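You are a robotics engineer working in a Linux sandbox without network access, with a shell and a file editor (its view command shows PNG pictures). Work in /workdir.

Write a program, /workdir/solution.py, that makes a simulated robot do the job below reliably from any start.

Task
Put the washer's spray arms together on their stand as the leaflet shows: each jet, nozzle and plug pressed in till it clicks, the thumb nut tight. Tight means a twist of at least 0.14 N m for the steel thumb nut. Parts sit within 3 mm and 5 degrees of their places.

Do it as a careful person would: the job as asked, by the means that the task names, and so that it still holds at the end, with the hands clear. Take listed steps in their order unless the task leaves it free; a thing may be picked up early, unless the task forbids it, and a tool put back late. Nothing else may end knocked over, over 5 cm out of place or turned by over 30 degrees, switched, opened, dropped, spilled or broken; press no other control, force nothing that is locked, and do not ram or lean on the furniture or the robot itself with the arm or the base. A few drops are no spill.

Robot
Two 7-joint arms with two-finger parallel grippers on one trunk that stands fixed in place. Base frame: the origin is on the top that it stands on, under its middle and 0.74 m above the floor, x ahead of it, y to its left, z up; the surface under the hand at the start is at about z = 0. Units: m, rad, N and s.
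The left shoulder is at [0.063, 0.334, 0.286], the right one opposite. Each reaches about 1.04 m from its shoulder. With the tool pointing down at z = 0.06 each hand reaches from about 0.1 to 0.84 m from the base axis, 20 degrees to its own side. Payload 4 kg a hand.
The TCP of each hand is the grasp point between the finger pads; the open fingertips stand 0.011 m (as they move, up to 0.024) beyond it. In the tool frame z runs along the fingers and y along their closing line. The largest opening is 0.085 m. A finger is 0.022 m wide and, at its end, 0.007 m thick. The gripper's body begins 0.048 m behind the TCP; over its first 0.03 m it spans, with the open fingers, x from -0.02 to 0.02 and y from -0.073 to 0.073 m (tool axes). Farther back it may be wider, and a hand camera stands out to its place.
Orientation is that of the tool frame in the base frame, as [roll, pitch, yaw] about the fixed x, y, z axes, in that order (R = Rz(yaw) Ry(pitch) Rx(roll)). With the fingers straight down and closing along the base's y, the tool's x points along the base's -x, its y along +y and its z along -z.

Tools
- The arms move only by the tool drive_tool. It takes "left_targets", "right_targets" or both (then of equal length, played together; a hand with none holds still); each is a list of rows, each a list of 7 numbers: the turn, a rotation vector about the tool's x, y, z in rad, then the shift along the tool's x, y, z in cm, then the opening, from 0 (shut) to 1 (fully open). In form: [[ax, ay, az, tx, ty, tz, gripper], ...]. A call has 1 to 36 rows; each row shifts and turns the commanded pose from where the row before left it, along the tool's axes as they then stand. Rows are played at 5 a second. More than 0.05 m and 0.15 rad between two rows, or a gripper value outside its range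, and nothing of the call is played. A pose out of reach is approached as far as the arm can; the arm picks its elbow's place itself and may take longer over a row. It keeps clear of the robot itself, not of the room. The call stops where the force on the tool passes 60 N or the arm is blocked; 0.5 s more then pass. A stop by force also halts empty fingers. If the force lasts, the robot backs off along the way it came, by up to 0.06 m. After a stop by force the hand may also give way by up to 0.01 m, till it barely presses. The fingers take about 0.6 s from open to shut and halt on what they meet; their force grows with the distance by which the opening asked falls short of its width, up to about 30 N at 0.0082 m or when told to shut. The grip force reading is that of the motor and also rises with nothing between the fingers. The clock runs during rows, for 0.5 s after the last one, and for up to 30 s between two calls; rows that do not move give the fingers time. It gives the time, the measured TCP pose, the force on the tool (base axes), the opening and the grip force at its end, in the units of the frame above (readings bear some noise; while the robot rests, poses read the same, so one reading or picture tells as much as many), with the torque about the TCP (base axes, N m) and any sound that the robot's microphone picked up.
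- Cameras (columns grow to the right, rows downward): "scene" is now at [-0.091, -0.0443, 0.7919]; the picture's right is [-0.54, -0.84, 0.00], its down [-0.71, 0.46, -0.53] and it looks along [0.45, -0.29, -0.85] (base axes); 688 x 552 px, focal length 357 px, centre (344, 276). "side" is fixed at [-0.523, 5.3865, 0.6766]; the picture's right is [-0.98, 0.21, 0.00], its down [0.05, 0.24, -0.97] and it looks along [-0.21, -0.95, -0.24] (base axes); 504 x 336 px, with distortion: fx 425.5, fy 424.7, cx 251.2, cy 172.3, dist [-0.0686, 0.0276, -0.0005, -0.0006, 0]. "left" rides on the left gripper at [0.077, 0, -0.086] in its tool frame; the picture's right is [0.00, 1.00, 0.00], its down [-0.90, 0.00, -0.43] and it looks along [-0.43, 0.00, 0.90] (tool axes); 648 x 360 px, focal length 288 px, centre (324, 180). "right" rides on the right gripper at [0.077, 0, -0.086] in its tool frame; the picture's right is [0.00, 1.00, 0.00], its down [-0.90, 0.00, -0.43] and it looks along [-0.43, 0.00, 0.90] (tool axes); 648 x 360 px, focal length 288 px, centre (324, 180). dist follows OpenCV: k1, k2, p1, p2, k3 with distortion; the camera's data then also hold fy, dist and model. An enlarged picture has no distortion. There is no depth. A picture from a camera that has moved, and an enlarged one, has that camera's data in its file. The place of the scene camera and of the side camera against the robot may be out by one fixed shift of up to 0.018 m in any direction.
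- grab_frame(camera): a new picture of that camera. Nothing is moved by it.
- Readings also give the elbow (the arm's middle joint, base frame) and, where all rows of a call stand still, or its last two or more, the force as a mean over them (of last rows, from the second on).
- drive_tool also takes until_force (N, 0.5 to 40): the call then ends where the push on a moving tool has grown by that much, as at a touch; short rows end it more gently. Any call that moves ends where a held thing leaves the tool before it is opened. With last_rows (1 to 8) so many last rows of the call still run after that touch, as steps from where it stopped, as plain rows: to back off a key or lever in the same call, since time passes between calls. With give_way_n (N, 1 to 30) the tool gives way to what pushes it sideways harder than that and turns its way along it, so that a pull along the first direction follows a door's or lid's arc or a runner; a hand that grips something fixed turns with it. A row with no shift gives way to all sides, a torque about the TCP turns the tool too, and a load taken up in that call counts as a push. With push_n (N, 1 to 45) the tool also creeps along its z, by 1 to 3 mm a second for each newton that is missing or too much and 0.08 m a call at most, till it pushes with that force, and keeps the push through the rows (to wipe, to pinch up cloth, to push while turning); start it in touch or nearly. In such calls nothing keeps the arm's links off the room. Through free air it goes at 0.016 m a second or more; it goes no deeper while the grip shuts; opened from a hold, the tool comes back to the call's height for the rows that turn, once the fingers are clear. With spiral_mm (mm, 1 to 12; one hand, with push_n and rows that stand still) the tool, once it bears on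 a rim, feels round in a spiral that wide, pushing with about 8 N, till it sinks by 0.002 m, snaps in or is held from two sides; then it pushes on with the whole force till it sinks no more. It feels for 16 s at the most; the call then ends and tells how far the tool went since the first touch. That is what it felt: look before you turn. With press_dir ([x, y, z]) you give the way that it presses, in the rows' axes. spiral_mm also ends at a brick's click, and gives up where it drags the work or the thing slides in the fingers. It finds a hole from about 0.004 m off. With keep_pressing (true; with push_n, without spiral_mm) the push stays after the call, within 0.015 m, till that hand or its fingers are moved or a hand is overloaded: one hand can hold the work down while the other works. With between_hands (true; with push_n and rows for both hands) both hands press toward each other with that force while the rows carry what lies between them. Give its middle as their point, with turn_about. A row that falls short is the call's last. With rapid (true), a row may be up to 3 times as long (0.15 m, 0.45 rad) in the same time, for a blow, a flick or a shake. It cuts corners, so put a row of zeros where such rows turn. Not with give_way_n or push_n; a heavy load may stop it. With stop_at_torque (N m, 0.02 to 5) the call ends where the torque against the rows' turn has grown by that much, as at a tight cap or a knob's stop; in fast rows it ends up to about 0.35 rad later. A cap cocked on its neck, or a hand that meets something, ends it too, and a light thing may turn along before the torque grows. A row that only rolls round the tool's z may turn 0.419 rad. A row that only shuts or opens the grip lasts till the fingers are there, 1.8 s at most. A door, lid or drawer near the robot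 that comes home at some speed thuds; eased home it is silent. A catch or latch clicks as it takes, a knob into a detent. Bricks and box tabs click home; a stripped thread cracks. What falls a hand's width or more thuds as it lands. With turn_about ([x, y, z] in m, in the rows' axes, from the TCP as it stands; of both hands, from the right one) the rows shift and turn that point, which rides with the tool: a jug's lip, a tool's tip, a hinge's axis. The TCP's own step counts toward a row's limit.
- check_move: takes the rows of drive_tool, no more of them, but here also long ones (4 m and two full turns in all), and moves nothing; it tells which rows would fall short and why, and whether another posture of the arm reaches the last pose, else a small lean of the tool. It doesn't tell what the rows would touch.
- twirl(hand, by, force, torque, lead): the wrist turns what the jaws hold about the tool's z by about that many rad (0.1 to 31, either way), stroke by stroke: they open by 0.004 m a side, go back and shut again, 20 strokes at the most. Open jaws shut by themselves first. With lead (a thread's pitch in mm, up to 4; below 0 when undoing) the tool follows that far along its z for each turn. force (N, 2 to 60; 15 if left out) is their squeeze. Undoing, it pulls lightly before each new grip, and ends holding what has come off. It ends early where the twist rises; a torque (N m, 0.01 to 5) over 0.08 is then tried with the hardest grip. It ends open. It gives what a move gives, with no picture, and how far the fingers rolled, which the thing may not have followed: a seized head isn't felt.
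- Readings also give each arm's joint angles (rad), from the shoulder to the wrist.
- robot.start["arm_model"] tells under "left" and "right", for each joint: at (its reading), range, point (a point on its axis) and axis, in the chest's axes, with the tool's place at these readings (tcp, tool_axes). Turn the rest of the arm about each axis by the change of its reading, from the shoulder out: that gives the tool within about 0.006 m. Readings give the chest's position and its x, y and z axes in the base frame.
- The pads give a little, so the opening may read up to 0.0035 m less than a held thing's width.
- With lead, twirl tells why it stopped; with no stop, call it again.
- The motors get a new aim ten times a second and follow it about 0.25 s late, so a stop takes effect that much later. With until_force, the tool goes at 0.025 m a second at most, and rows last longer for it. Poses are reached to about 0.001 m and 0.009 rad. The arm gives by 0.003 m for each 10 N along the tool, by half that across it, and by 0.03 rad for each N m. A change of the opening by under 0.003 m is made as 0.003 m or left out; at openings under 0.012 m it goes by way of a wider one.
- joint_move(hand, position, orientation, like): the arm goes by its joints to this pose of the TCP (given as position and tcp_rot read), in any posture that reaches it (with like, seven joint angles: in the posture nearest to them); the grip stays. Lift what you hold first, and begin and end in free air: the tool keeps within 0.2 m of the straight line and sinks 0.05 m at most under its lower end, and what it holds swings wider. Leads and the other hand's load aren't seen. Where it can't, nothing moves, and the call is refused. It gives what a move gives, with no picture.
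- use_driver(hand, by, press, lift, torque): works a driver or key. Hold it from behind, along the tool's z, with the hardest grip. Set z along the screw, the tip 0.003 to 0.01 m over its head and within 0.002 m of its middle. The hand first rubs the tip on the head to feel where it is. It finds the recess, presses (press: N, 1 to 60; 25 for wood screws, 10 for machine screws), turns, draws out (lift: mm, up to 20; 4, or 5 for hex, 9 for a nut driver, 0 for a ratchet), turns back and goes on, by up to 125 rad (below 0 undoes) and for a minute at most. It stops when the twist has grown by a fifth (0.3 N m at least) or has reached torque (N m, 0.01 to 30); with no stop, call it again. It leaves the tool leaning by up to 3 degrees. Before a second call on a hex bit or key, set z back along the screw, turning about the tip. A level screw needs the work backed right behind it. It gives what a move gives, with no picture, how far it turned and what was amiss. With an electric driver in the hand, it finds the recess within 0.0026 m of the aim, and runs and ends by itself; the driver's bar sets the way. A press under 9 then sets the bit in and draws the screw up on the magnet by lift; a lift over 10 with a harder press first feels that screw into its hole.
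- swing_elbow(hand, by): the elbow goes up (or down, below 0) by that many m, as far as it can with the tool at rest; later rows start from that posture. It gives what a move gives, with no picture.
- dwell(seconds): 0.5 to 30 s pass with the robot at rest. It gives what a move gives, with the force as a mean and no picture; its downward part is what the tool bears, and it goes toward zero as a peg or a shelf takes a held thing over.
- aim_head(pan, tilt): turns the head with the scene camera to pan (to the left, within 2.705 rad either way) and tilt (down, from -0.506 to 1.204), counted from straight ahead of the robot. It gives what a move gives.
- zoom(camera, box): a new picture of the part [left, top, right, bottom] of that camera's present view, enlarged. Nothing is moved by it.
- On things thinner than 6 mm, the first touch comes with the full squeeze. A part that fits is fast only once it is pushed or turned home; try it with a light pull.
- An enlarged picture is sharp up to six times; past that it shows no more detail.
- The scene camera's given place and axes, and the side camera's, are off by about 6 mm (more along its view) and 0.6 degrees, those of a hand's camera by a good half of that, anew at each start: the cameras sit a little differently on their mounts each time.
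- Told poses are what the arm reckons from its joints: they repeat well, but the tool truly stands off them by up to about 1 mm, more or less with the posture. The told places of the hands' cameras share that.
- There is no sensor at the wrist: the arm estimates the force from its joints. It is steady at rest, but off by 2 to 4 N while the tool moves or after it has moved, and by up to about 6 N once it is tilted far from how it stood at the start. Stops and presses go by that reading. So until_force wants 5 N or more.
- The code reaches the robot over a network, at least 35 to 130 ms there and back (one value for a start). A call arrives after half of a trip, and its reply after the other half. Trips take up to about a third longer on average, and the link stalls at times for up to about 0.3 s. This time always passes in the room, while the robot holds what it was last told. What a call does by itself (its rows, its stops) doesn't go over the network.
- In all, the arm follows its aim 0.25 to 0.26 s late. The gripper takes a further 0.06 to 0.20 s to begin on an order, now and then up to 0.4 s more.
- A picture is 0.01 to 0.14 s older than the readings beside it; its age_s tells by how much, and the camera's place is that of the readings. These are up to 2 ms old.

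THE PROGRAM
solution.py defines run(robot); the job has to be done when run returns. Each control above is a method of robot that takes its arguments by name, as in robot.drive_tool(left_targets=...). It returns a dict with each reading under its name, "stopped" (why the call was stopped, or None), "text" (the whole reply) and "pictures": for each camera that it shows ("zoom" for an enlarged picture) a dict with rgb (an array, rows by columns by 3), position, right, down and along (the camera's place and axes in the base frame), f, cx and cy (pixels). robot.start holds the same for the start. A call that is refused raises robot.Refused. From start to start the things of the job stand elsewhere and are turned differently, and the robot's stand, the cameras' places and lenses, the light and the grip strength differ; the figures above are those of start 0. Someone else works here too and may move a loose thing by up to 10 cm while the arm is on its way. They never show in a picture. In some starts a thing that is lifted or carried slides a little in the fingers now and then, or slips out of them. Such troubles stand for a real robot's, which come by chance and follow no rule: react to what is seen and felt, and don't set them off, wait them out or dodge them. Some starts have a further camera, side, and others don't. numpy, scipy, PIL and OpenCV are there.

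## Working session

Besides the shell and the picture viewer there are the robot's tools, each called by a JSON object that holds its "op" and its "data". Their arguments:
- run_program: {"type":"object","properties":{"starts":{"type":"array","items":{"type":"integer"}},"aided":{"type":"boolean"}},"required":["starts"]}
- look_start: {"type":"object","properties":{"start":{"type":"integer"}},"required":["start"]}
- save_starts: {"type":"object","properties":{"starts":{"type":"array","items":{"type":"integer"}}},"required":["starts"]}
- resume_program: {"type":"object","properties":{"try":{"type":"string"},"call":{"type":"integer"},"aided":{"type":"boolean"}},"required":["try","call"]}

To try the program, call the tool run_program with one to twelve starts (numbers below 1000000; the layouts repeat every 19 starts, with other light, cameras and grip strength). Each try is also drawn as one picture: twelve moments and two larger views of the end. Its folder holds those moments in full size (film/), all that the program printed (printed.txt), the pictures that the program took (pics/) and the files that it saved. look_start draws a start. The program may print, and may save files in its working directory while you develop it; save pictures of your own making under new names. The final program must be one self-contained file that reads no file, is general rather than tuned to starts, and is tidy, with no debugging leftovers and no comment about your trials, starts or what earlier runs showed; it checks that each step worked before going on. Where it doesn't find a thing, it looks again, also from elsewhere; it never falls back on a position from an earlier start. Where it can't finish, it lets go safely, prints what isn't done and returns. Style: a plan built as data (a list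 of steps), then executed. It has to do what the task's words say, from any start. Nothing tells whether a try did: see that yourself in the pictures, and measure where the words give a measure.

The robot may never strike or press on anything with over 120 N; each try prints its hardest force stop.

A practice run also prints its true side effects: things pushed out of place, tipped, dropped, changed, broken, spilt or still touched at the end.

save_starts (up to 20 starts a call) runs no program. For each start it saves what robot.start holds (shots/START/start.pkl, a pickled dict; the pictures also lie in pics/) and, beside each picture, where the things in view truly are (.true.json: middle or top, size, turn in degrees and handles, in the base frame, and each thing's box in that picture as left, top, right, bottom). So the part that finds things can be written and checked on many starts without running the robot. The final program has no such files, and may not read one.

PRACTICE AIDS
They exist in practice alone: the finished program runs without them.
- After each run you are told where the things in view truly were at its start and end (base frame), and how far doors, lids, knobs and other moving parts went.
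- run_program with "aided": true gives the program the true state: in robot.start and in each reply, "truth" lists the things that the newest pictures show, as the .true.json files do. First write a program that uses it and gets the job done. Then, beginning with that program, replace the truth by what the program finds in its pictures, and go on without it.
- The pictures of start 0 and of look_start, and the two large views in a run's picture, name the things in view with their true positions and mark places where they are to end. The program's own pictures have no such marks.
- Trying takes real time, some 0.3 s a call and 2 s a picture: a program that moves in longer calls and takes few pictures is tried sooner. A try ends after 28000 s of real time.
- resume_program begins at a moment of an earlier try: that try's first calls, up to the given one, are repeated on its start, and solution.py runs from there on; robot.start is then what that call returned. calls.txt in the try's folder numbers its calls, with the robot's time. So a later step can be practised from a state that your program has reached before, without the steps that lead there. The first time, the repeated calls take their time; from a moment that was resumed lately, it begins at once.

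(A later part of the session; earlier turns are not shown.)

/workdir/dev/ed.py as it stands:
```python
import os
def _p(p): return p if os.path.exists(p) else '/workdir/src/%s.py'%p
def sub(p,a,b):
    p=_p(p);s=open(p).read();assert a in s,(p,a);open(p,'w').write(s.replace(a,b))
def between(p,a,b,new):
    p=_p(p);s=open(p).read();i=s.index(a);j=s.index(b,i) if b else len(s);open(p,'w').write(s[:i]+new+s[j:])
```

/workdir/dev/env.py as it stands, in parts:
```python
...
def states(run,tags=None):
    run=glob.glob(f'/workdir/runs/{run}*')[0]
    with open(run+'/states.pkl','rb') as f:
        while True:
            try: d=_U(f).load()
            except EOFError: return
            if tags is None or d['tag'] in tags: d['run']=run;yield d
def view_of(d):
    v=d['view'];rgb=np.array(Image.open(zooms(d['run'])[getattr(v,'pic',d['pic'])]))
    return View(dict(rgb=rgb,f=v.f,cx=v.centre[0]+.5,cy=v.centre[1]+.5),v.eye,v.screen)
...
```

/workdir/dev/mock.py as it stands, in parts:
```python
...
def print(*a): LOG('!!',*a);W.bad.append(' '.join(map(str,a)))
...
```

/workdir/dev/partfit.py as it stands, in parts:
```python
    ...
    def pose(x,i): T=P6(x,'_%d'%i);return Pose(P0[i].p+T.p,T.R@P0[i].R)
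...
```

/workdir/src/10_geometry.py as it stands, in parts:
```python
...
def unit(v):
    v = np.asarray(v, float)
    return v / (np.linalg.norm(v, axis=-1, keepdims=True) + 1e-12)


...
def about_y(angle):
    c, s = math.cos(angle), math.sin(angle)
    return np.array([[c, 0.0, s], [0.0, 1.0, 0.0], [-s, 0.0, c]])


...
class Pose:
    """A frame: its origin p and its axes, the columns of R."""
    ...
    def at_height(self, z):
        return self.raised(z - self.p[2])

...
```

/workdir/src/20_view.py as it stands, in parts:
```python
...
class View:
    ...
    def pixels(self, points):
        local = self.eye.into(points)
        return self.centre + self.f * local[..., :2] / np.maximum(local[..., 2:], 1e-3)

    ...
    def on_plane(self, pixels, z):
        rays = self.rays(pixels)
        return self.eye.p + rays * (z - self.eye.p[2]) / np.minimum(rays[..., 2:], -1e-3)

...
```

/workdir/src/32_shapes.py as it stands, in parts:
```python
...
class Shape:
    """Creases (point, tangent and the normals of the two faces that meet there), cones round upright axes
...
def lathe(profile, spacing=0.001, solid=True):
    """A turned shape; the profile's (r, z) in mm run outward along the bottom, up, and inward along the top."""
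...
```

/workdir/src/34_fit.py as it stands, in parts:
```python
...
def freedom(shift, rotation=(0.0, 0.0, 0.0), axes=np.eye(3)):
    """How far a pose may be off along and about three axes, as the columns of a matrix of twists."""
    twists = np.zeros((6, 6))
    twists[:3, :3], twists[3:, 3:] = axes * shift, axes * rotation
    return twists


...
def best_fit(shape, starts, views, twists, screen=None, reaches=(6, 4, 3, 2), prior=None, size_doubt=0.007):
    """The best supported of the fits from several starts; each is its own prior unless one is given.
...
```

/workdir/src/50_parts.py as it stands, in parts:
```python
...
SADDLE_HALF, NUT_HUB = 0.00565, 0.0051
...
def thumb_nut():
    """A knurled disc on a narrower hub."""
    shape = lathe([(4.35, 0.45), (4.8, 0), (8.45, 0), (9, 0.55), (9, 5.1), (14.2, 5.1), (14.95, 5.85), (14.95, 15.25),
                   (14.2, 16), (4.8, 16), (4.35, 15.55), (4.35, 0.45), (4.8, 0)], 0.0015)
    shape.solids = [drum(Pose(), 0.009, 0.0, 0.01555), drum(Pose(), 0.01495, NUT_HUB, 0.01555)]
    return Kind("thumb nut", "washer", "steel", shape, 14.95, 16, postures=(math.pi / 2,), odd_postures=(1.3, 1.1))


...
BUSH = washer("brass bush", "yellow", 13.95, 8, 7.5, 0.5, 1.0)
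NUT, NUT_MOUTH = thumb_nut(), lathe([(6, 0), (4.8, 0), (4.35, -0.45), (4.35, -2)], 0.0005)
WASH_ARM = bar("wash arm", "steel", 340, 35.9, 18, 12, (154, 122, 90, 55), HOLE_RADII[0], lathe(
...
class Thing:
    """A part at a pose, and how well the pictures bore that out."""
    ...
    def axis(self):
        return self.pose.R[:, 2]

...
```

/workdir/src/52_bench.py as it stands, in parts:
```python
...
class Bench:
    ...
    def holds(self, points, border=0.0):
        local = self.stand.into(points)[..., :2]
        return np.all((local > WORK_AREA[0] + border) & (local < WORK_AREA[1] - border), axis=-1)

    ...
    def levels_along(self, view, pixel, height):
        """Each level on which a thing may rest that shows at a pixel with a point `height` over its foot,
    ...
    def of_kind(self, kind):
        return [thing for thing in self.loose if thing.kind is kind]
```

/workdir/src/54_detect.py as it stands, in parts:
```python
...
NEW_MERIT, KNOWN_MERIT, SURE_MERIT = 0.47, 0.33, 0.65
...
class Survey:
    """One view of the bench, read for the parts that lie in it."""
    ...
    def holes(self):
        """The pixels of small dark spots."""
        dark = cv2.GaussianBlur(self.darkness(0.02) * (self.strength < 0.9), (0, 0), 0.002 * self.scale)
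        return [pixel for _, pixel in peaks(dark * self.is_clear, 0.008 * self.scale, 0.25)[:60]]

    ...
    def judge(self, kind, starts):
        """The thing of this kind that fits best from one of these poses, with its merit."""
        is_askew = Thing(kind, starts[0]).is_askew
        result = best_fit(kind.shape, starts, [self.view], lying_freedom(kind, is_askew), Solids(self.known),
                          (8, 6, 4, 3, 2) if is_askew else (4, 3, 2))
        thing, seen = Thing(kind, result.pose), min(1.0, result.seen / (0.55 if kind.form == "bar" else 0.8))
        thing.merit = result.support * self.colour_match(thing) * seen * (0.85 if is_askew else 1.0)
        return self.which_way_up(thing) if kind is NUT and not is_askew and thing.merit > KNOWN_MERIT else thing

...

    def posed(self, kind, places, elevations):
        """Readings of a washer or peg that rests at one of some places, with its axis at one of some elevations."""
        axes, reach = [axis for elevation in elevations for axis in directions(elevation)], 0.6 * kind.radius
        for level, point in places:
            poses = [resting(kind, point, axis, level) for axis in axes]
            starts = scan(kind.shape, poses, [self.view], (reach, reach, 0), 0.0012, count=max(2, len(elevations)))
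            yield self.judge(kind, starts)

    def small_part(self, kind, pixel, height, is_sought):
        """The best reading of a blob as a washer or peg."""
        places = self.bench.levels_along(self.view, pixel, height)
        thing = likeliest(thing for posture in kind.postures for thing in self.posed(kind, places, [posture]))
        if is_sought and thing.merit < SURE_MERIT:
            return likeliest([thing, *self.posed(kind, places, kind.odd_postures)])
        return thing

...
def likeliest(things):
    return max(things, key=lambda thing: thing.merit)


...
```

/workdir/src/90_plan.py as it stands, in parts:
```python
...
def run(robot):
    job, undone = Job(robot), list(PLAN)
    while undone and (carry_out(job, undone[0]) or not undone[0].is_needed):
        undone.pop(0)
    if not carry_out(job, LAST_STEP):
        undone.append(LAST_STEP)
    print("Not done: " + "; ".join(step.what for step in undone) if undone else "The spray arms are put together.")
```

View /workdir/pics/m.png

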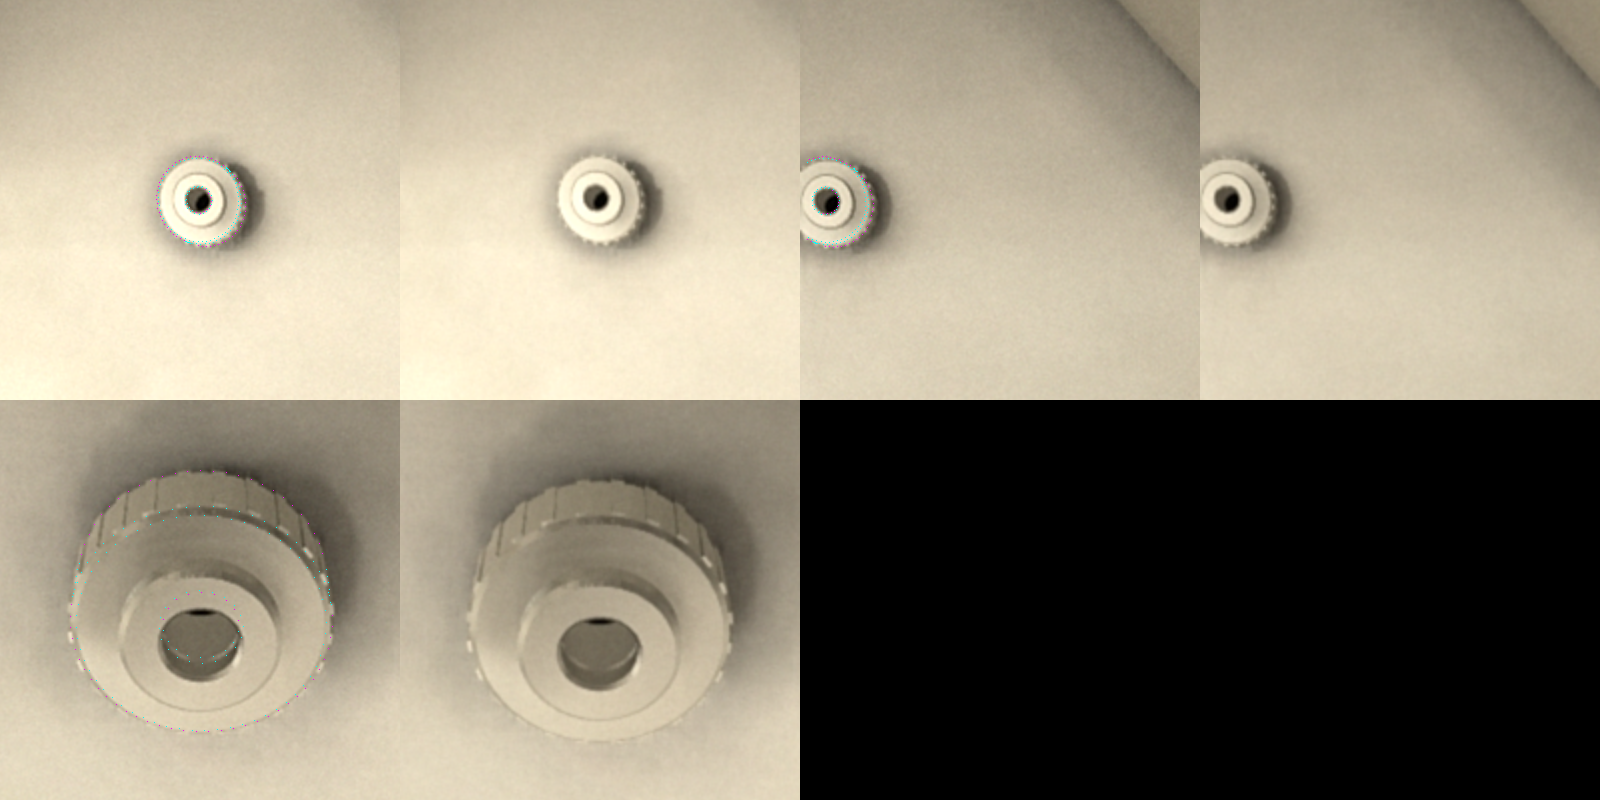

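```bash
cd /workdir && cat > /tmp/d4.py <<'E'
exec(open('dev/env.py').read())
HUB=lathe([(6,-1),(8.45,0),(9,-0.55),(9,-3)][1:],0.0005,solid=False)
HUB=lathe([(9,-3),(9,-0.55),(8.45,0),(6,0)],0.0007,solid=False);HUB.cones=[]
Survey.which_way_up=lambda s,n:n
def probe(run,sel):
    for d in states(run,('survey',)):
        v=d['view'];pic=getattr(v,'pic',d['pic'])
        T=[x for x in d['truth'] or [] if 'nut' in x['name']]
        b=d['bench'];near=b.of_kind(NUT)
        if not sel(d,pic): continue
        c=np.array(T[0]['centre']) if T else near[0].middle if near else None
        if c is None: continue
        view=view_of(d);px=view.pixels(c)
        if not view.holds(px[None],20)[0]: continue
        S=Survey(view,b);H=[h for h in S.holes() if np.linalg.norm(h-px)<.016*S.scale]
        if not H: continue
        out=[]
        for e in (math.pi/2,-math.pi/2):
            NUT.postures=(e,)
            t=likeliest([t for h in H for t in S.posed(NUT,b.levels_along(view,h,NUT.height),[e])]);out.append(t)
        NUT.postures=(math.pi/2,)
        top=out[1].pose.p
        hub=best_fit(HUB,[Pose(top)],[view],freedom((.0003,.0003,0)),None,(3,2)).support
        print(run[:3],run[9:],pic,'tilt',T and T[0]['tilt'],'d %.2f st %.2f up %.2f over %.2f hub %.2f'%(np.linalg.norm(view.eye.p-c),unit(view.eye.p-c)[2],out[0].merit,out[1].merit,hub),flush=True)
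if sys.argv[1]=='a':
    probe('053_start42',lambda d,p:29<=p<=32);probe('052_start42',lambda d,p:p==22 or 26<=p<=30);probe('052_start38',lambda d,p:p in(20,44) or 26<=p<=32)
else:
    for s in range(31,42): probe('050_start%d'%s,lambda d,p:d['focus'] is not None and d['focus'].kind is NUT)
E
python3 /tmp/d4.py a > /tmp/a.txt & python3 /tmp/d4.py b; wait; cat /tmp/a.txt
```

```text
050 31 119 tilt [] d 0.15 st 0.76 up 0.69 over 0.34 hub 0.08
050 31 120 tilt [] d 0.16 st 0.88 up 0.67 over 0.28 hub 0.08
050 32 149 tilt [] d 0.16 st 0.77 up 0.72 over 0.39 hub 0.02
050 32 150 tilt [] d 0.16 st 0.88 up 0.66 over 0.44 hub 0.04
050 33 151 tilt [] d 0.15 st 0.76 up 0.68 over 0.36 hub 0.11
050 33 152 tilt [] d 0.15 st 0.87 up 0.64 over 0.39 hub 0.04
050 34 110 tilt [] d 0.16 st 0.99 up 0.55 over 0.39 hub 0.01
050 34 111 tilt [] d 0.15 st 0.87 up 0.66 over 0.19 hub 0.01
050 35 115 tilt [] d 0.16 st 0.88 up 0.61 over 0.40 hub 0.01
050 36 118 tilt [] d 0.16 st 0.88 up 0.60 over 0.38 hub 0.04
050 37 119 tilt [] d 0.17 st 0.96 up 0.56 over 0.39 hub 0.04
050 37 120 tilt [] d 0.16 st 0.88 up 0.69 over 0.26 hub 0.04
050 39 131 tilt [] d 0.16 st 0.88 up 0.61 over 0.40 hub 0.05
050 40 124 tilt [] d 0.16 st 0.89 up 0.63 over 0.47 hub 0.01
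050 41 117 tilt [] d 0.17 st 0.88 up 0.67 over 0.47 hub 0.00
053 42 30 tilt 180 d 0.36 st 0.97 up 0.59 over 0.59 hub 0.72
053 42 32 tilt 180 d 0.16 st 0.87 up 0.42 over 0.58 hub 0.67
052 42 22 tilt 0 d 0.15 st 0.61 up 0.79 over 0.34 hub 0.33
052 42 26 tilt 180 d 0.35 st 0.99 up 0.68 over 0.70 hub 0.82
052 42 27 tilt 180 d 0.35 st 0.99 up 0.71 over 0.71 hub 0.81
052 42 28 tilt 180 d 0.45 st 0.99 up 0.71 over 0.74 hub 0.89
052 42 29 tilt 180 d 0.45 st 0.99 up 0.70 over 0.72 hub 0.85
052 42 30 tilt 180 d 0.15 st 0.62 up 0.67 over 0.49 hub 0.63
052 38 20 tilt 0 d 0.16 st 0.61 up 0.80 over 0.35 hub 0.34
052 38 26 tilt 180 d 0.37 st 0.98 up 0.63 over 0.65 hub 0.78
052 38 27 tilt 180 d 0.37 st 0.98 up 0.60 over 0.59 hub 0.81
052 38 28 tilt 180 d 0.38 st 0.66 up 0.49 over 0.47 hub 0.53
052 38 29 tilt 180 d 0.38 st 0.66 up 0.59 over 0.52 hub 0.52
052 38 30 tilt 180 d 0.46 st 0.99 up 0.67 over 0.70 hub 0.80
052 38 31 tilt 180 d 0.46 st 0.99 up 0.69 over 0.67 hub 0.75
052 38 32 tilt 180 d 0.16 st 0.61 up 0.46 over 0.51 hub 0.66
052 38 44 tilt 0 d 0.17 st 0.88 up 0.67 over 0.41 hub 0.06
```

```bash
cd /workdir && python3 - <<'E'
exec(open('dev/ed.py').read())
sub('50_parts',"NUT, NUT_MOUTH = thumb_nut(), lathe([(6, 0), (4.8, 0), (4.35, -0.45), (4.35, -2)], 0.0005)",
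"NUT, HUB_RIM = thumb_nut(), Shape(lathe([(9, -3), (9, -0.55), (8.45, 0), (6, 0)], 0.0007).creases, spacing=0.0007)")
between('54_detect',"        return self.which_way_up(thing) if","    def posed(",'''        return self.which_way_up(thing) if kind is NUT and thing.axis[2] > 0.99 and thing.merit > KNOWN_MERIT else thing

    def which_way_up(self, nut):
        """An upturned nut has much the same outline, but shows the rim of its hub within that."""
        disc = nut.pose.out((0.0, 0.0, (NUT_HUB + NUT.height) / 2))
        hub = Pose(self.view.on_plane(self.view.pixels(disc), disc[2] - NUT_HUB)).at_height(nut.pose.p[2] + NUT.height)
        rim = best_fit(HUB_RIM, [hub], [self.view], freedom((0.0003, 0.0003, 0.0)), None, (3, 2))
        return Thing(NUT, hub * Pose(R=about_y(math.pi)), nut.merit) if rim.support > 0.47 else nut

''')
E
cat > /tmp/d5.py <<'E'
exec(open('dev/env.py').read())
_bf=best_fit;sup=[]
def best_fit(shape,*a,**k):
    r=_bf(shape,*a,**k)
    if shape is HUB_RIM: sup.append(r.support)
    return r
def probe(run,sel,c0=None):
    S0=list(states(run,('survey',)))
    known=next((d['bench'].of_kind(NUT)[0].middle for d in S0 if d['bench'].of_kind(NUT)),None)
    for d in S0:
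        v=d['view'];pic=getattr(v,'pic',d['pic'])
        T=[x for x in d['truth'] or [] if 'nut' in x['name']]
        b=d['bench'];near=b.of_kind(NUT)
        if not sel(d,pic): continue
        c=np.array(T[0]['centre']) if T else near[0].middle if near else known
        if c is None or not v.holds(v.pixels(c)[None],20)[0]: continue
        view=view_of(d);px=view.pixels(c)
        S=Survey(view,b);H=[h for h in S.holes() if np.linalg.norm(h-px)<.016*S.scale]
        if not H: continue
        sup.clear()
        t=likeliest([S.small_part(NUT,h,NUT.height,d['sought'] is NUT) for h in H])
        if t.merit>.33: print(run[:3],run[9:],pic,'tilt',T and T[0]['tilt'],'d %.2f st %.2f m %.2f'%(np.linalg.norm(view.eye.p-c),unit(view.eye.p-c)[2],t.merit),np.round(sup,2),'FLIP' if t.axis[2]<-.9 else '', 'err',np.round((t.middle-c)*1000,1),flush=True)
if sys.argv[1]=='a':
    probe('053_start42',lambda d,p:p<=32);probe('052_start42',lambda d,p:p<=30);probe('052_start38',lambda d,p:p<=44)
    for s in range(31,35): probe('050_start%d'%s,lambda d,p:True)
else:
    for s in range(35,42): probe('050_start%d'%s,lambda d,p:True)
E
python3 /tmp/d5.py a > /tmp/a.txt & python3 /tmp/d5.py b > /tmp/b.txt; wait; cat /tmp/a.txt /tmp/b.txt | cut -c1-110
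```

```text
053 42 4 tilt 0 d 0.62 st 0.71 m 0.64 [0.22]  err [-0.4 -0.4  0. ]
053 42 6 tilt 0 d 0.45 st 0.98 m 0.70 [0.17]  err [-0.2  0.6 -0.4]
053 42 7 tilt 0 d 0.45 st 0.98 m 0.70 [0.11]  err [-0.3  0.5 -0.4]
053 42 13 tilt 0 d 0.63 st 0.71 m 0.65 [0.27]  err [-2.   0.1  0.1]
053 42 20 tilt 0 d 0.15 st 0.61 m 0.77 [0.31]  err [0.1 1.7 0.2]
053 42 21 tilt 0 d 0.35 st 0.99 m 0.71 [0.05]  err [-0.4 -0.3 -0.2]
053 42 22 tilt 0 d 0.35 st 0.99 m 0.72 [0.04]  err [-0.4 -0.1 -0.2]
053 42 23 tilt 0 d 0.39 st 0.90 m 0.70 [0.03]  err [-0.2  0.7 -0.1]
053 42 25 tilt 0 d 0.14 st 0.50 m 0.73 [0.1]  err [ 0.8  2.1 -0.1]
053 42 26 tilt 0 d 0.35 st 0.99 m 0.73 [0.02]  err [ 0.  -0.2 -0.1]
053 42 27 tilt 0 d 0.35 st 0.99 m 0.70 [0.02]  err [-0.1 -0.2 -0.2]
053 42 28 tilt 0 d 0.15 st 0.61 m 0.79 [0.31]  err [0.3 1.5 0.1]
053 42 30 tilt 180 d 0.36 st 0.97 m 0.59 [0.6] FLIP err [-0.8  0.9 -0.8]
053 42 32 tilt 180 d 0.16 st 0.87 m 0.52 [0.62 0.65] FLIP err [-1.1 -0.9 -2.5]
052 42 4 tilt 0 d 0.63 st 0.71 m 0.70 [0.35]  err [-0.6 -0.1  0. ]
052 42 6 tilt 0 d 0.45 st 0.98 m 0.71 [0.01]  err [ 0.2  0.2 -0.4]
052 42 7 tilt 0 d 0.45 st 0.98 m 0.71 [0.]  err [ 0.2  0.1 -0.3]
052 42 10 tilt 0 d 0.45 st 0.99 m 0.64 [0.]  err [-0.7 -1.6 -0.2]
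052 42 11 tilt 0 d 0.45 st 0.99 m 0.64 [0.]  err [ 0.1 -1.1 -0.1]
052 42 15 tilt 0 d 0.46 st 0.97 m 0.64 [0.]  err [-0.5  0.4 -0.3]
052 42 22 tilt 0 d 0.15 st 0.61 m 0.79 [0.34]  err [0.  1.6 0.3]
052 42 24 tilt 90 d 0.15 st 0.60 m 0.35 [0.38]  err [-2.3  1.8 -5.5]
052 42 26 tilt 180 d 0.35 st 0.99 m 0.68 [0.82] FLIP err [ 0.1  0.  -0.4]
052 42 27 tilt 180 d 0.35 st 0.99 m 0.71 [0.81] FLIP err [ 0.4  0.2 -0.4]
052 42 28 tilt 180 d 0.45 st 0.99 m 0.71 [0.89] FLIP err [ 0.6 -0.1 -0.3]
052 42 29 tilt 180 d 0.45 st 0.99 m 0.70 [0.85] FLIP err [ 0.5 -0.1 -0.4]
052 42 30 tilt 180 d 0.15 st 0.62 m 0.67 [0.53] FLIP err [-0.6  2.  -1.2]
052 38 7 tilt 0 d 0.64 st 0.70 m 0.64 [0.32]  err [1.1 0.2 0.1]
052 38 8 tilt 0 d 0.51 st 0.89 m 0.60 [0.18]  err [ 0.1 -1.7 -0.1]
052 38 20 tilt 0 d 0.16 st 0.61 m 0.80 [0.33]  err [-2.3 -0.1  0.1]
052 38 22 tilt 90 d 0.16 st 0.59 m 0.41 [0.4]  err [-2.1 -2.2 -2.6]
052 38 23 tilt 90 d 0.16 st 0.58 m 0.43 [0.38]  err [-1.2 -0.5 -2.7]
052 38 24 tilt 90 d 0.15 st 0.60 m 0.47 [0.34]  err [-3.  -4.5 -7.9]
052 38 26 tilt 180 d 0.37 st 0.98 m 0.63 [0.79] FLIP err [ 0.2 -2.  -0.3]
052 38 27 tilt 180 d 0.37 st 0.98 m 0.60 [0.8  0.79 0.35] FLIP err [ 0.2 -2.1 -0.2]
052 38 28 tilt 180 d 0.38 st 0.66 m 0.49 [0.53] FLIP err [-0.9 -1.5  0.2]
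052 38 29 tilt 180 d 0.38 st 0.66 m 0.59 [0.52 0.44] FLIP err [-0.3 -1.2  0.3]
052 38 30 tilt 180 d 0.46 st 0.99 m 0.67 [0.79] FLIP err [-0.5 -2.2 -0.3]
052 38 31 tilt 180 d 0.46 st 0.99 m 0.69 [0.75] FLIP err [-0.4 -2.  -0.1]
052 38 32 tilt 180 d 0.16 st 0.61 m 0.46 [0.67] FLIP err [-0.3 -0.8 -0.6]
052 38 33 tilt 90 d 0.16 st 0.57 m 0.43 [0.41]  err [ 1.1 -0.8 -6.8]
052 38 35 tilt 90 d 0.36 st 0.98 m 0.35 [0.34]  err [ 3.6 -0.8 -7.7]
052 38 36 tilt 90 d 0.36 st 0.98 m 0.39 [0.42]  err [-0.8  0.  -6.8]
052 38 37 tilt 90 d 0.16 st 0.60 m 0.43 [0.26 0.31]  err [ 1.9  0.6 -8. ]
052 38 39 tilt 90 d 0.16 st 0.58 m 0.42 [0.37]  err [ 0.9  1.1 -7.6]
052 38 41 tilt 90 d 0.38 st 0.93 m 0.42 [0.28]  err [ 2.5 -4.9 -5.2]
052 38 43 tilt 90 d 0.16 st 0.59 m 0.40 [0.37]  err [ 0.2 -1.5 -2. ]
052 38 44 tilt 0 d 0.17 st 0.88 m 0.67 [0.06]  err [0.9 0.8 0.3]
050 31 4 tilt [] d 0.52 st 0.83 m 0.80 [0.31]  err [-0.  -0.1 -0. ]
050 31 9 tilt [] d 0.50 st 0.88 m 0.76 [0.33]  err [-2.3  2.2 -0.1]
050 31 10 tilt [] d 0.58 st 0.75 m 0.77 [0.34]  err [ 2.  -3.2  0. ]
050 31 119 tilt [] d 0.15 st 0.76 m 0.69 [0.07]  err [-0.4  2.1  0.2]
050 31 120 tilt [] d 0.16 st 0.88 m 0.67 [0.08]  err [-0.3 -0.8  0.1]
050 32 4 tilt [] d 0.52 st 0.85 m 0.72 [0.32]  err [-0.  -0.1 -0. ]
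050 32 10 tilt [] d 0.51 st 0.87 m 0.71 [0.3]  err [-0.2 -0.6  0. ]
050 32 13 tilt [] d 0.51 st 0.87 m 0.69 [0.33]  err [ 0.5  0.9 -0. ]
050 32 121 tilt [] d 0.26 st 0.29 m 0.43 [0.19]  err [-1.3 -1.8 -0.7]
050 32 123 tilt [] d 0.42 st 0.84 m 0.75 [0.09]  err [-2.4  0.3  0. ]
050 32 124 tilt [] d 0.12 st 0.55 m 0.78 [0.11]  err [ 2.5 -4.  -0.4]
050 32 126 tilt [] d 0.38 st 0.94 m 0.61 [0.05]  err [-0.2  2.4  0.2]
050 32 127 tilt [] d 0.11 st 0.57 m 0.74 [0.18]  err [-0.9 -2.6 -0.1]
050 32 128 tilt [] d 0.12 st 0.56 m 0.75 [0.22]  err [ 3.8 -1.7 -0.2]
050 32 130 tilt [] d 0.37 st 0.94 m 0.61 [0.14]  err [-0.5  1.5 -0.1]
050 32 131 tilt [] d 0.12 st 0.60 m 0.74 [0.29]  err [-0.3 -2.1  0.1]
050 32 133 tilt [] d 0.38 st 0.93 m 0.69 [0.17]  err [-1.3  4.2 -0.2]
050 32 134 tilt [] d 0.12 st 0.60 m 0.75 [0.37]  err [ 1.6 -3.7 -0. ]
050 32 135 tilt [] d 0.12 st 0.62 m 0.74 [0.29]  err [-1.3  0.  -0.3]
050 32 137 tilt [] d 0.37 st 0.94 m 0.62 [0.16]  err [ 1.1  2.5 -0.1]
050 32 138 tilt [] d 0.12 st 0.60 m 0.72 [0.32]  err [-0.5 -2.1  0. ]
050 32 149 tilt [] d 0.16 st 0.77 m 0.72 [0.03]  err [-1.4  2.6  0.1]
050 32 150 tilt [] d 0.16 st 0.88 m 0.66 [0.05]  err [-0.3 -0.2  0.3]
050 33 8 tilt [] d 0.45 st 0.97 m 0.67 [0.07]  err [ 0. -0.  0.]
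050 33 9 tilt [] d 0.45 st 0.97 m 0.68 [0.02]  err [ 0.1 -0.1  0. ]
050 33 14 tilt [] d 0.46 st 0.93 m 0.70 [0.03]  err [ 0.3 -1.1  0.2]
050 33 22 tilt [] d 0.44 st 0.98 m 0.77 [0.01]  err [ 0.  -0.6 -0.2]
050 33 23 tilt [] d 0.44 st 0.98 m 0.75 [0.01]  err [0.1 0.2 0. ]
050 33 27 tilt [] d 0.47 st 0.92 m 0.70 [0.1]  err [-0.6  1.4  0.1]
050 33 151 tilt [] d 0.15 st 0.76 m 0.68 [0.09]  err [ 0.3 -2.   0.2]
050 33 152 tilt [] d 0.15 st 0.87 m 0.64 [0.05 0.05]  err [ 0.5  0.6 -0. ]
050 34 11 tilt [] d 0.46 st 0.96 m 0.65 [0.05]  err [ 0.  0. -0.]
050 34 110 tilt [] d 0.16 st 0.99 m 0.56 [0.]  err [-2.1 -3.1 -0.1]
050 34 111 tilt [] d 0.15 st 0.87 m 0.66 [0.03]  err [1.8 1.3 0.1]
050 35 13 tilt [] d 0.50 st 0.89 m 0.53 [0.03]  err [ 0.  0. -0.]
050 35 16 tilt [] d 0.50 st 0.88 m 0.57 [0.3]  err [ 0.5  2.4 -0.1]
050 35 115 tilt [] d 0.16 st 0.88 m 0.61 [0.01 0.01]  err [-0.2 -0.6  0. ]
050 36 8 tilt [] d 0.44 st 0.99 m 0.58 [0.01]  err [ 0. -0. -0.]
050 36 9 tilt [] d 0.44 st 0.99 m 0.69 [0.04]  err [ 0.2  0.2 -0.1]
050 36 93 tilt [] d 0.40 st 0.88 m 0.72 [0.]  err [ 1.  -1.   0.2]
050 36 118 tilt [] d 0.16 st 0.88 m 0.60 [0.05 0.03]  err [ 1.6 -0.  -0.4]
050 37 4 tilt [] d 0.47 st 0.96 m 0.64 [0.11]  err [ 0. -0.  0.]
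050 37 5 tilt [] d 0.47 st 0.96 m 0.63 [0.04]  err [ 0.  0. -0.]
050 37 10 tilt [] d 0.45 st 1.00 m 0.85 [0.06]  err [-0.4  0.3 -0.1]
050 37 11 tilt [] d 0.45 st 1.00 m 0.84 [0.11]  err [-0.1 -0.2 -0. ]
050 37 87 tilt [] d 0.29 st 0.67 m 0.71 [0.44]  err [ 0.3 -0.8  0.5]
050 37 119 tilt [] d 0.17 st 0.96 m 0.56 [0.04 0.04]  err [ 0.   0.1 -0.4]
050 37 120 tilt [] d 0.16 st 0.88 m 0.69 [0.02]  err [-0.3  0.2  0.4]
050 38 7 tilt [] d 0.64 st 0.71 m 0.64 [0.24]  err [ 0.  -0.1 -0. ]
050 38 8 tilt [] d 0.51 st 0.89 m 0.60 [0.12 0.32]  err [-0.2 -4.8 -0. ]
050 38 97 tilt [] d 0.39 st 0.92 m 0.67 [0.03]  err [ 0.4  1.8 -0.2]
050 38 141 tilt [] d 0.43 st 0.84 m 0.68 [0.39]  err [-1.2 -0.1 -0. ]
050 38 146 tilt [] d 0.52 st 0.69 m 0.77 [0.21]  err [-1.   1.   0.1]
050 38 172 tilt [] d 0.46 st 0.91 m 0.66 [0.05 0.26]  err [ 2.6 -1.2 -0.1]
050 38 178 tilt [] d 0.44 st 0.97 m 0.66 [0.02]  err [ 1.3 -0.7 -0.5]
050 38 185 tilt [] d 0.42 st 0.99 m 0.75 [0.02]  err [-0.5 -0.7  0.2]
050 38 186 tilt [] d 0.42 st 0.99 m 0.72 [0.07]  err [ 0.  -0.  -0.1]
050 38 193 tilt [] d 0.33 st 0.77 m 0.75 [0.39]  err [-1.6  0.5  0. ]
050 38 202 tilt [] d 0.39 st 0.64 m 0.81 [0.41]  err [-1.1  0.5  0.2]
050 38 239 tilt [] d 0.32 st 0.88 m 0.72 [0.06]  err [ 1.  -1.4  0.1]
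050 38 251 tilt [] d 0.36 st 0.91 m 0.75 [0.06]  err [ 0.2  1.2 -0.3]
050 38 269 tilt [] d 0.34 st 0.96 m 0.60 [0.02]  err [ 1.7 -0.8 -0.1]
050 38 270 tilt [] d 0.34 st 0.96 m 0.62 [0.01]  err [ 0.3  0.1 -0.2]
050 38 278 tilt [] d 0.54 st 0.62 m 0.79 [0.37]  err [-3.1  2.1  0.5]
050 39 7 tilt [] d 0.48 st 0.93 m 0.59 [0.01]  err [-0.   0.1  0. ]
050 39 19 tilt [] d 0.62 st 0.72 m 0.60 [0.2]  err [-0.9  1.3  0.3]
050 39 21 tilt [] d 0.53 st 0.83 m 0.65 [0.32]  err [ 0.4 -0.7 -0.2]
050 39 46 tilt [] d 0.39 st 0.91 m 0.69 [0.02]  err [ 0.1 -1.3 -0.1]
050 39 93 tilt [] d 0.21 st 0.61 m 0.40 [0.2]  err [2.  1.8 0.4]
050 39 97 tilt [] d 0.28 st 0.65 m 0.68 [0.42]  err [ 1.  -0.5  0.3]
050 39 101 tilt [] d 0.36 st 0.99 m 0.69 [0.01]  err [-0.3  1.  -0.5]
050 39 102 tilt [] d 0.36 st 0.99 m 0.70 [0.03]  err [-0.1  0.2  0.2]
050 39 131 tilt [] d 0.16 st 0.88 m 0.61 [0.05 0.04]  err [ 0.5 -1.  -0.2]
050 40 7 tilt [] d 0.54 st 0.82 m 0.61 [0.28]  err [ 0.  -0.1 -0. ]
050 40 14 tilt [] d 0.45 st 0.98 m 0.63 [0.]  err [ 1.7 -1.7 -0.1]
050 40 15 tilt [] d 0.45 st 0.98 m 0.67 [0.]  err [ 0.3  0.  -0.1]
050 40 90 tilt [] d 0.20 st 0.91 m 0.70 [0.]  err [ 0.1  2.4 -0. ]
050 40 124 tilt [] d 0.16 st 0.89 m 0.63 [0.01 0.01]  err [ 0.  -0.5 -0. ]
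050 41 8 tilt [] d 0.47 st 0.95 m 0.63 [0.]  err [-0.  0.  0.]
050 41 9 tilt [] d 0.47 st 0.95 m 0.61 [0.01]  err [ 0.2 -0.1 -0. ]
050 41 15 tilt [] d 0.51 st 0.89 m 0.60 [0.01]  err [-2.4 -1.   0.6]
050 41 117 tilt [] d 0.17 st 0.88 m 0.67 [0.]  err [1.8 0.8 0. ]
```

```bash
cd /workdir && python3 - <<'E'
exec(open('dev/ed.py').read())
sub('54_detect',"rim.support > 0.47","rim.support > 0.5")
E
awk -F'[# ]' '$2>20 && $2<100' runs/053_start35*/log.txt | grep -v 'survey pic.*boards 2 $' | cut -c1-170 | head -50; cat src/60_arm.py
```

```text
#21 45s  travel right True [305.4 194.6 346.6] yaw 135 lean 15 0.1s
#25 56s  travel right True [ 375.  -578.3  346.6] yaw 90 lean 15 0.1s
#28 64s  travel right True [ 319.6 -555.4  346.6] yaw 45 lean 15 0.1s
#31 73s  travel right True [ 375.  -203.3  346.6] yaw 90 lean 15 0.1s
#33 73s stand [ 373.8 -150.5    0. ] yaw 0.02 leaflet [208.4  -1.3   0. ]
#33 73s found [('arm', ['0.70']), ('arm', ['0.51']), ('ring', ['0.79']), ('sleeve', ['0.68']), ('bush', ['0.80']), ('nut', ['0.51']), ('plug', ['0.76', '0.81']), ('jet', 
#33 73s !! counts [1, 1, 1, 1, 1, 1, 2, 2, 4, 4] 2
#34 85s  travel right True [ 137.6 -609.2  390. ] yaw -74 lean 0 0.1s
#36 95s  travel left True [472.9 100.  256.6] yaw 180 lean 15 0.3s
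#40 97s mount [-0.3  1.6 -7.4] sup 0.82
#42 97s STEP flip  real 113 cpu 46
#42 97s  berths 351 2.0s
#44 116s  travel left True [137.3 609.7 390. ] yaw 74 lean 0 0.1s
#47 121s  travel right True [ 595.5 -493.    64.9] yaw -75 lean -30 0.1s
#49 121s   survey pic 22 2.4s loose 19 boards 2 ['m0.74 [-0.1 -1.3  0.4] true [-0.7  1.7 -0.3] tilt 0 yaw -99.0', 'm0.74 [-0.1 -1.3  0.4] true [-0.7  1.7 -0.3] tilt 0 yaw
#52 128s  feel short 0.5 F [ 0.7  2.1 -0.7] w 40.5
#54 131s  gripped thumb nut -0.52 cost 0.52 w 29.5
#56 142s  travel right True [ 613.1 -449.2   52.2] yaw 60 lean 60 0.2s
#58 145s  feel short 0.7 F [-2.2  0.2  4.2] w 29.3
#60 146s !! flip: there is no way to turn the thumb nut over
#60 146s STEP foot  real 164 cpu 57
#62 169s  travel right True [ 137.6 -609.2  390. ] yaw -74 lean 0 0.3s
#66 179s  travel left True [ 417.8 -286.3   68.3] yaw 12 lean 15 0.2s
#68 179s   survey pic 23 1.0s loose 19 boards 2 ['m0.90 [1.  2.1 0.1] true [-1.  -0.9  0.2] tilt 90 yaw 12.0']
#72 186s  feel short 0.3 F [0.4 1.5 1.4] w 30.5
#74 188s  gripped red nozzle 0.27 cost 1.31 w 22.7
#75 189s  travel left False [ 136.8 -313.9   57. ] yaw 15 lean -34 0.1s
#75 189s  travel left False [ 130.  -294.5   57. ] yaw 30 lean -34 0.1s
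#75 189s  travel left False [ 118.5 -277.6   57. ] yaw 45 lean -34 0.1s
#75 189s  travel left False [ 138.3 -334.3   57. ] yaw 0 lean -34 0.1s
#75 189s  travel left False [ 103.  -264.3   57. ] yaw 60 lean -34 0.1s
#75 189s !! foot: there is no way to lay down the red nozzle
#75 189s STEP take the hands away  real 207 cpu 72
#77 192s  berths 156 2.8s
#79 200s  travel left True [431.7  49.   57.3] yaw 30 lean -17 0.2s
#81 202s  feel short 0.6 F [-0.9  0.2  1.2] w 22.7
#83 204s  laid down [ 50.  200.    6.9]
#85 210s  travel left True [137.3 609.7 390. ] yaw 74 lean 0 0.1s
#85 210s !! The spray arms are put together.
#85 210s END real 230 cpu 75
# ---------------------------------------------------------------- one arm

FRAME = np.array([648.0, 360.0])
FOCAL_LENGTH = 288.0


class Setback(Exception):
    """A step did not work this time."""


class Refusal(Setback):
    """The robot did not take a call."""


class Arm:
    """One arm with its hand and camera: plans its ways, drives it and keeps its readings."""

    post = None  # the pose in which the arm holds the work down for the other one

    def __init__(self, robot, side, readings):
        self.robot, self.side, self.readings = robot, side, readings
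        chest = Pose(readings["chest position"], np.transpose(readings["chest axes"]))
        self.chain = Chain(readings["arm_model"][side], chest)
        self.foot = drum(Pose((*self.chain.points[0][:2], 0.0)), 0.047, 0.0, self.chain.shoulder[2] + 0.06, 0.011)
        self.mount, self.is_calibrated = CAMERA_MOUNT, False
        self.pose = self.measured()  # where the tool is taken to be: the rows of a move start from there
        self.grip = self.opening = self.width
        self.held = None
        self.clicks = 0
        self.bench = self.other = self.home = None

    # readings

    def reading(self, name):
        return self.readings[f"{self.side}_{name}"]

    def measured(self):
        return Pose(self.reading("position"), Rotation.from_euler("xyz", self.reading("tcp_rot")).as_matrix())

    @property
    def joints(self):
        return np.array(self.reading("joint angles"))

    @property
    def width(self):
        return self.reading("gripper_width")

    @property
    def force(self):
        return np.array(self.reading("force"))

    def call(self, control, **arguments):
        try:
            reply = getattr(self.robot, control)(**arguments)
        except self.robot.Refused as refusal:
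            raise Refusal(f"{control} was refused: {refusal}") from refusal
        self.readings.update((key, value) for key, value in reply.items() if key != "pictures")
        self.clicks += bool(re.search("heard:.*(snap|click)", reply["text"]))
        return reply

    # pictures

    def picture(self, box):
        return self.call("zoom", camera=self.side, box=[float(edge) for edge in box])["pictures"]["zoom"]

    def calibrate(self):
        """Find the camera's true place on the hand from the finger pads, wide open and half open."""
        pictures = []
        for opening, box in ((WIDEST, (130, 190, 518, 360)), (0.04, (216, 185, 432, 305))):
            self.set_grip(opening)
            pictures.append((self.picture(box), self.width))
        mount, support = camera_mount(pictures)
        if support > 0.75:
            self.mount, self.is_calibrated = mount, True

    def screen(self):
        """What the robot and its load hide from this hand's camera."""
        hand = finger_solids(self.width) + palm_solids(self.width) + (self.held.solids() if self.held else [])
        return Solids(moved(hand, self.pose) + self.link_solids() + [self.foot, self.other.foot] + self.other.body())

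    def look(self, box):
        """An enlarged view, placed by the tool's reading, which is truer than the camera's told place."""
        picture, tool = self.picture(box), self.measured()
        self.pose = Pose(tool.p, self.pose.R)
        return View(picture, tool * self.mount, self.screen())

    def frame_pixels(self, pose, points):
        """Where points show in the camera's whole picture with the tool at a pose."""
        local = (pose * self.mount).into(points)
        return FRAME / 2 + FOCAL_LENGTH * local[:, :2] / np.maximum(local[:, 2:], 1e-3)

    def look_at(self, points, border):
        """An enlarged view of the points and of a border round them."""
        points = np.reshape(points, (-1, 3))
        around = (points[:, None] + border * np.vstack([self.pose.R.T, -self.pose.R.T])).reshape(-1, 3)
        pixels = np.clip(self.frame_pixels(self.pose, around), 0.0, FRAME)
        size = FRAME * np.clip((np.ptp(pixels, axis=0) / FRAME).max(), 1 / 6, 1.0)
        corner = np.clip((pixels.min(0) + pixels.max(0) - size) / 2, 0.0, FRAME - size)
        return self.look((*corner, *(corner + size)))

    # room

    def link_solids(self, pose=None):
        """The arm's links as they stand, or as they would with the tool at a pose."""
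        links = self.chain.links(self.joints if pose is None else self.chain.posture(pose))[1]
        return [rod(a - 0.03 * unit(b - a), b + 0.03 * unit(b - a), radius) for a, b, radius in links]

    def body(self, pose=None, opening=None):
        """The hand and the links as they stand, or as they would at a pose and an opening."""
        opening = self.width if opening is None else opening
        hand = finger_solids(opening) + palm_solids(opening) + wrist_solids()
        return moved(hand, pose or self.pose) + self.link_solids(pose)

    def resting_body(self):
        """The hand and the links as they stand while the other arm works."""
        return self.body(self.post or self.home)

    def obstacles(self, other_body, extra=()):
        """What the hand, and what the arm's links, have to keep off."""
        shared = self.bench.solids() + list(extra) + [self.other.foot] + moved(other_body, Pose(), 0.015)
        return Solids(shared + [self.foot]), Solids(shared)

    def router(self, extra=()):
        return Router(self.chain, self.opening, self.held, *self.obstacles(self.other.body(), extra))

    def ease(self, pose, solids):
        """How far the joints are from their ends at a pose, in rad; below zero where the arm cannot take it."""
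        joints = self.chain.posture(pose)
        slack = self.chain.slack(joints)
        if slack > 0 and solids.clearance(*link_balls(self.chain.links(joints)[1])) < 0.012:
            return -1.0
        return slack

    # motion

    def rows(self, poses):
        rows, last = [], self.pose
        for pose in poses:
            step = last.inverse() * pose
            rows.append([float(x) for x in (*turn_of(step.R), *(100 * step.p), min(1.0, self.grip / WIDEST))])
            last = pose
        return rows

    def drive(self, poses, **options):
        """Play poses as rows. Tells why the arm stopped short, or None."""
        for first in range(0, len(poses), 36):
            some = poses[first:first + 36]
            reply = self.call("drive_tool", **{f"{self.side}_targets": self.rows(some)}, **options)
            self.pose = some[-1]
            stopped = reply["stopped"] or ("out of reach" if "out of reach" in reply["text"] else None)
            if stopped:
                self.resume()
                return stopped
        return None

    def resume(self):
        """Take up the tool's pose after a call that ended somewhere else than its rows."""
        measured = self.measured()
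        self.pose = Pose(measured.p, measured.R if self.pose.apart(measured)[1] > 0.012 else self.pose.R)

    def move(self, poses):
        stopped = self.drive(poses)
        if stopped:
            raise Setback(f"the {self.side} arm was stopped: {stopped}")

    def slide(self, goal, step=0.045):
        self.move(straight(self.pose, goal, step))

    def feel(self, goal, force, step=0.004):
        """Go straight to a goal, or as far as to a touch. Tells how far short of the goal the tool is."""
        self.drive(straight(self.pose, goal, step), until_force=force)
        return float(np.linalg.norm(self.measured().p - goal.p))

    def bear_down(self, point, course, steering):
        """Push a point of the tool down step by step, and yield how far it has sunk and the force that it meets.
        `course` tells from the way gone under load, and from the load, how far aside the point is to be; what the arm
        yields sideways is made up for, and `steering` is the share of a miss that each step corrects."""
        start, origin, rest = self.pose, self.measured().out(point), self.force[2]
        give, trim = self.chain.give(self.joints, point)[:, 2], np.zeros(3)
        down = touch = 0.0
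        while down < 0.06:
            gone, load = self.measured().out(point) - origin, max(self.force[2] - rest, 0.0)
            yield -gone[2], load
            touch = gone[2] if load < 2 else touch
            aside = course(touch - gone[2], load)
            trim = np.clip(trim + steering * (aside - gone) * (load > 2), -0.003, 0.003)
            down += 0.001 + 1.5 * give[2] * (load > 1.5)
            self.slide(start.shifted((aside + trim - give * load) * LEVEL - down * UP))

    @contextlib.contextmanager
    def under_load(self):
        """While the arm yields to a load, take the tool to be where it is measured, not where it is told to be."""
        told, self.pose = self.pose, Pose(self.measured().p, self.pose.R)
        try:
            yield
        finally:
            self.pose = told

        self.grip = opening
        self.move([self.pose])
        self.opening = max(self.width, opening)

    def lift(self, way):
        """Lift a part that has just been taken; where something overhangs it, draw it out first."""
        router, start = self.router(), self.pose.raised(0.002)

        def gaps(pose):
            return router.for_hand.distances(pose.out(self.held.points)).min(0)

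        def is_free(out, margin):
            poses = straight(start, out, 0.006) + straight(out, out.shifted(2 * way), 0.006)
            least = np.minimum(gaps(start) - 0.001, margin)
            return (all(router.gap(pose) > -0.001 and np.all(gaps(pose) > least) for pose in poses)
                    and self.ease(out, router.for_links) > 0.03)

        outs = [start.shifted(length * heading(angle)) for length in (0.015, 0.03, 0.05) for angle in YAWS[::2]]
        out = next((out for margin in (0.004, -0.001) for out in [start] + outs if is_free(out, margin)), start)
        if out is not start:
            self.move([start] + straight(start, out, 0.008))
        self.slide(self.pose.shifted(way), 0.015)

    def swing(self, way):
        """Go by the joints from stop to stop, in shorter legs where one is refused. Tells whether the tool arrived."""
        stops = way[::-1]
        while stops:
            pose, joints = stops.pop()
            try:
                reply = self.call("joint_move", hand=self.side, position=pose.p.tolist(), like=joints.tolist(),
                                  orientation=Rotation.from_matrix(pose.R).as_euler("xyz").tolist())
            except Refusal:
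                if np.abs(joints - self.joints).max() < 0.6:
                    return False
                halfway = (joints + self.joints) / 2
                stops += [(pose, joints), (self.chain.forward(halfway)[0], halfway)]
                continue
            self.pose = pose
            if reply["stopped"]:
                self.resume()
                raise Setback(f"the {self.side} arm was stopped: {reply['stopped']}")
        return True

    def route(self, router, goal):
        """Go to a goal straight or by the joints. Tells whether there was a way."""
        if router.is_straight(self.joints, self.pose, goal):
            self.slide(goal)
            return True
        start, ways = self.pose, itertools.islice(router.ways(self.joints, self.pose, goal), 4)
        return any(self.pose is start and self.swing(way) for way in ways)

    def travel(self, goal, opening=None, extra=()):
        """Go to a goal by a safe way, with the fingers at `opening`. False if there is no such way."""
        if opening is not None and self.opening > opening:
            self.set_grip(opening)
        router, steps_left = self.router(extra), 4
        while not self.route(router, goal):
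            step = router.step_back(self.joints, self.pose) if steps_left else None
            if step is None:
                return False
            self.slide(step)
            steps_left -= 1
        if opening is not None and self.grip < opening:
            self.set_grip(opening)
        return True

    def can_slide(self, goal):
        reply = self.call("check_move", **{f"{self.side}_targets": self.rows(straight(self.pose, goal))})
        return "fall short" not in reply["text"]

    def take_bench(self, bench):
        """Note the bench, and choose a home: a high pose beside the work, as far out as the walls allow."""
        self.bench, shoulder, furniture = bench, self.chain.shoulder, Solids(bench.furniture())
        for bearing in math.copysign(1, shoulder[1]) * np.linspace(1.3, -0.2, 7):
            self.home = Pose(shoulder + 0.29 * heading(bearing), tool_axes(bearing)).at_height(0.39)
            if hand_gap(self.home, WIDEST, furniture) > 0.025:
                break

    @property
    def is_parked(self):
        return self.post is not None or self.pose.is_near(self.home, 0.02, 0.2)

    def park(self):
        return self.is_parked or self.travel(self.home)

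    def take_turn(self):
        """Have the other arm make room."""
        if not (self.other.park() or (self.park() and self.other.park())):
            raise Setback(f"the {self.other.side} arm finds no way out of the work")
```

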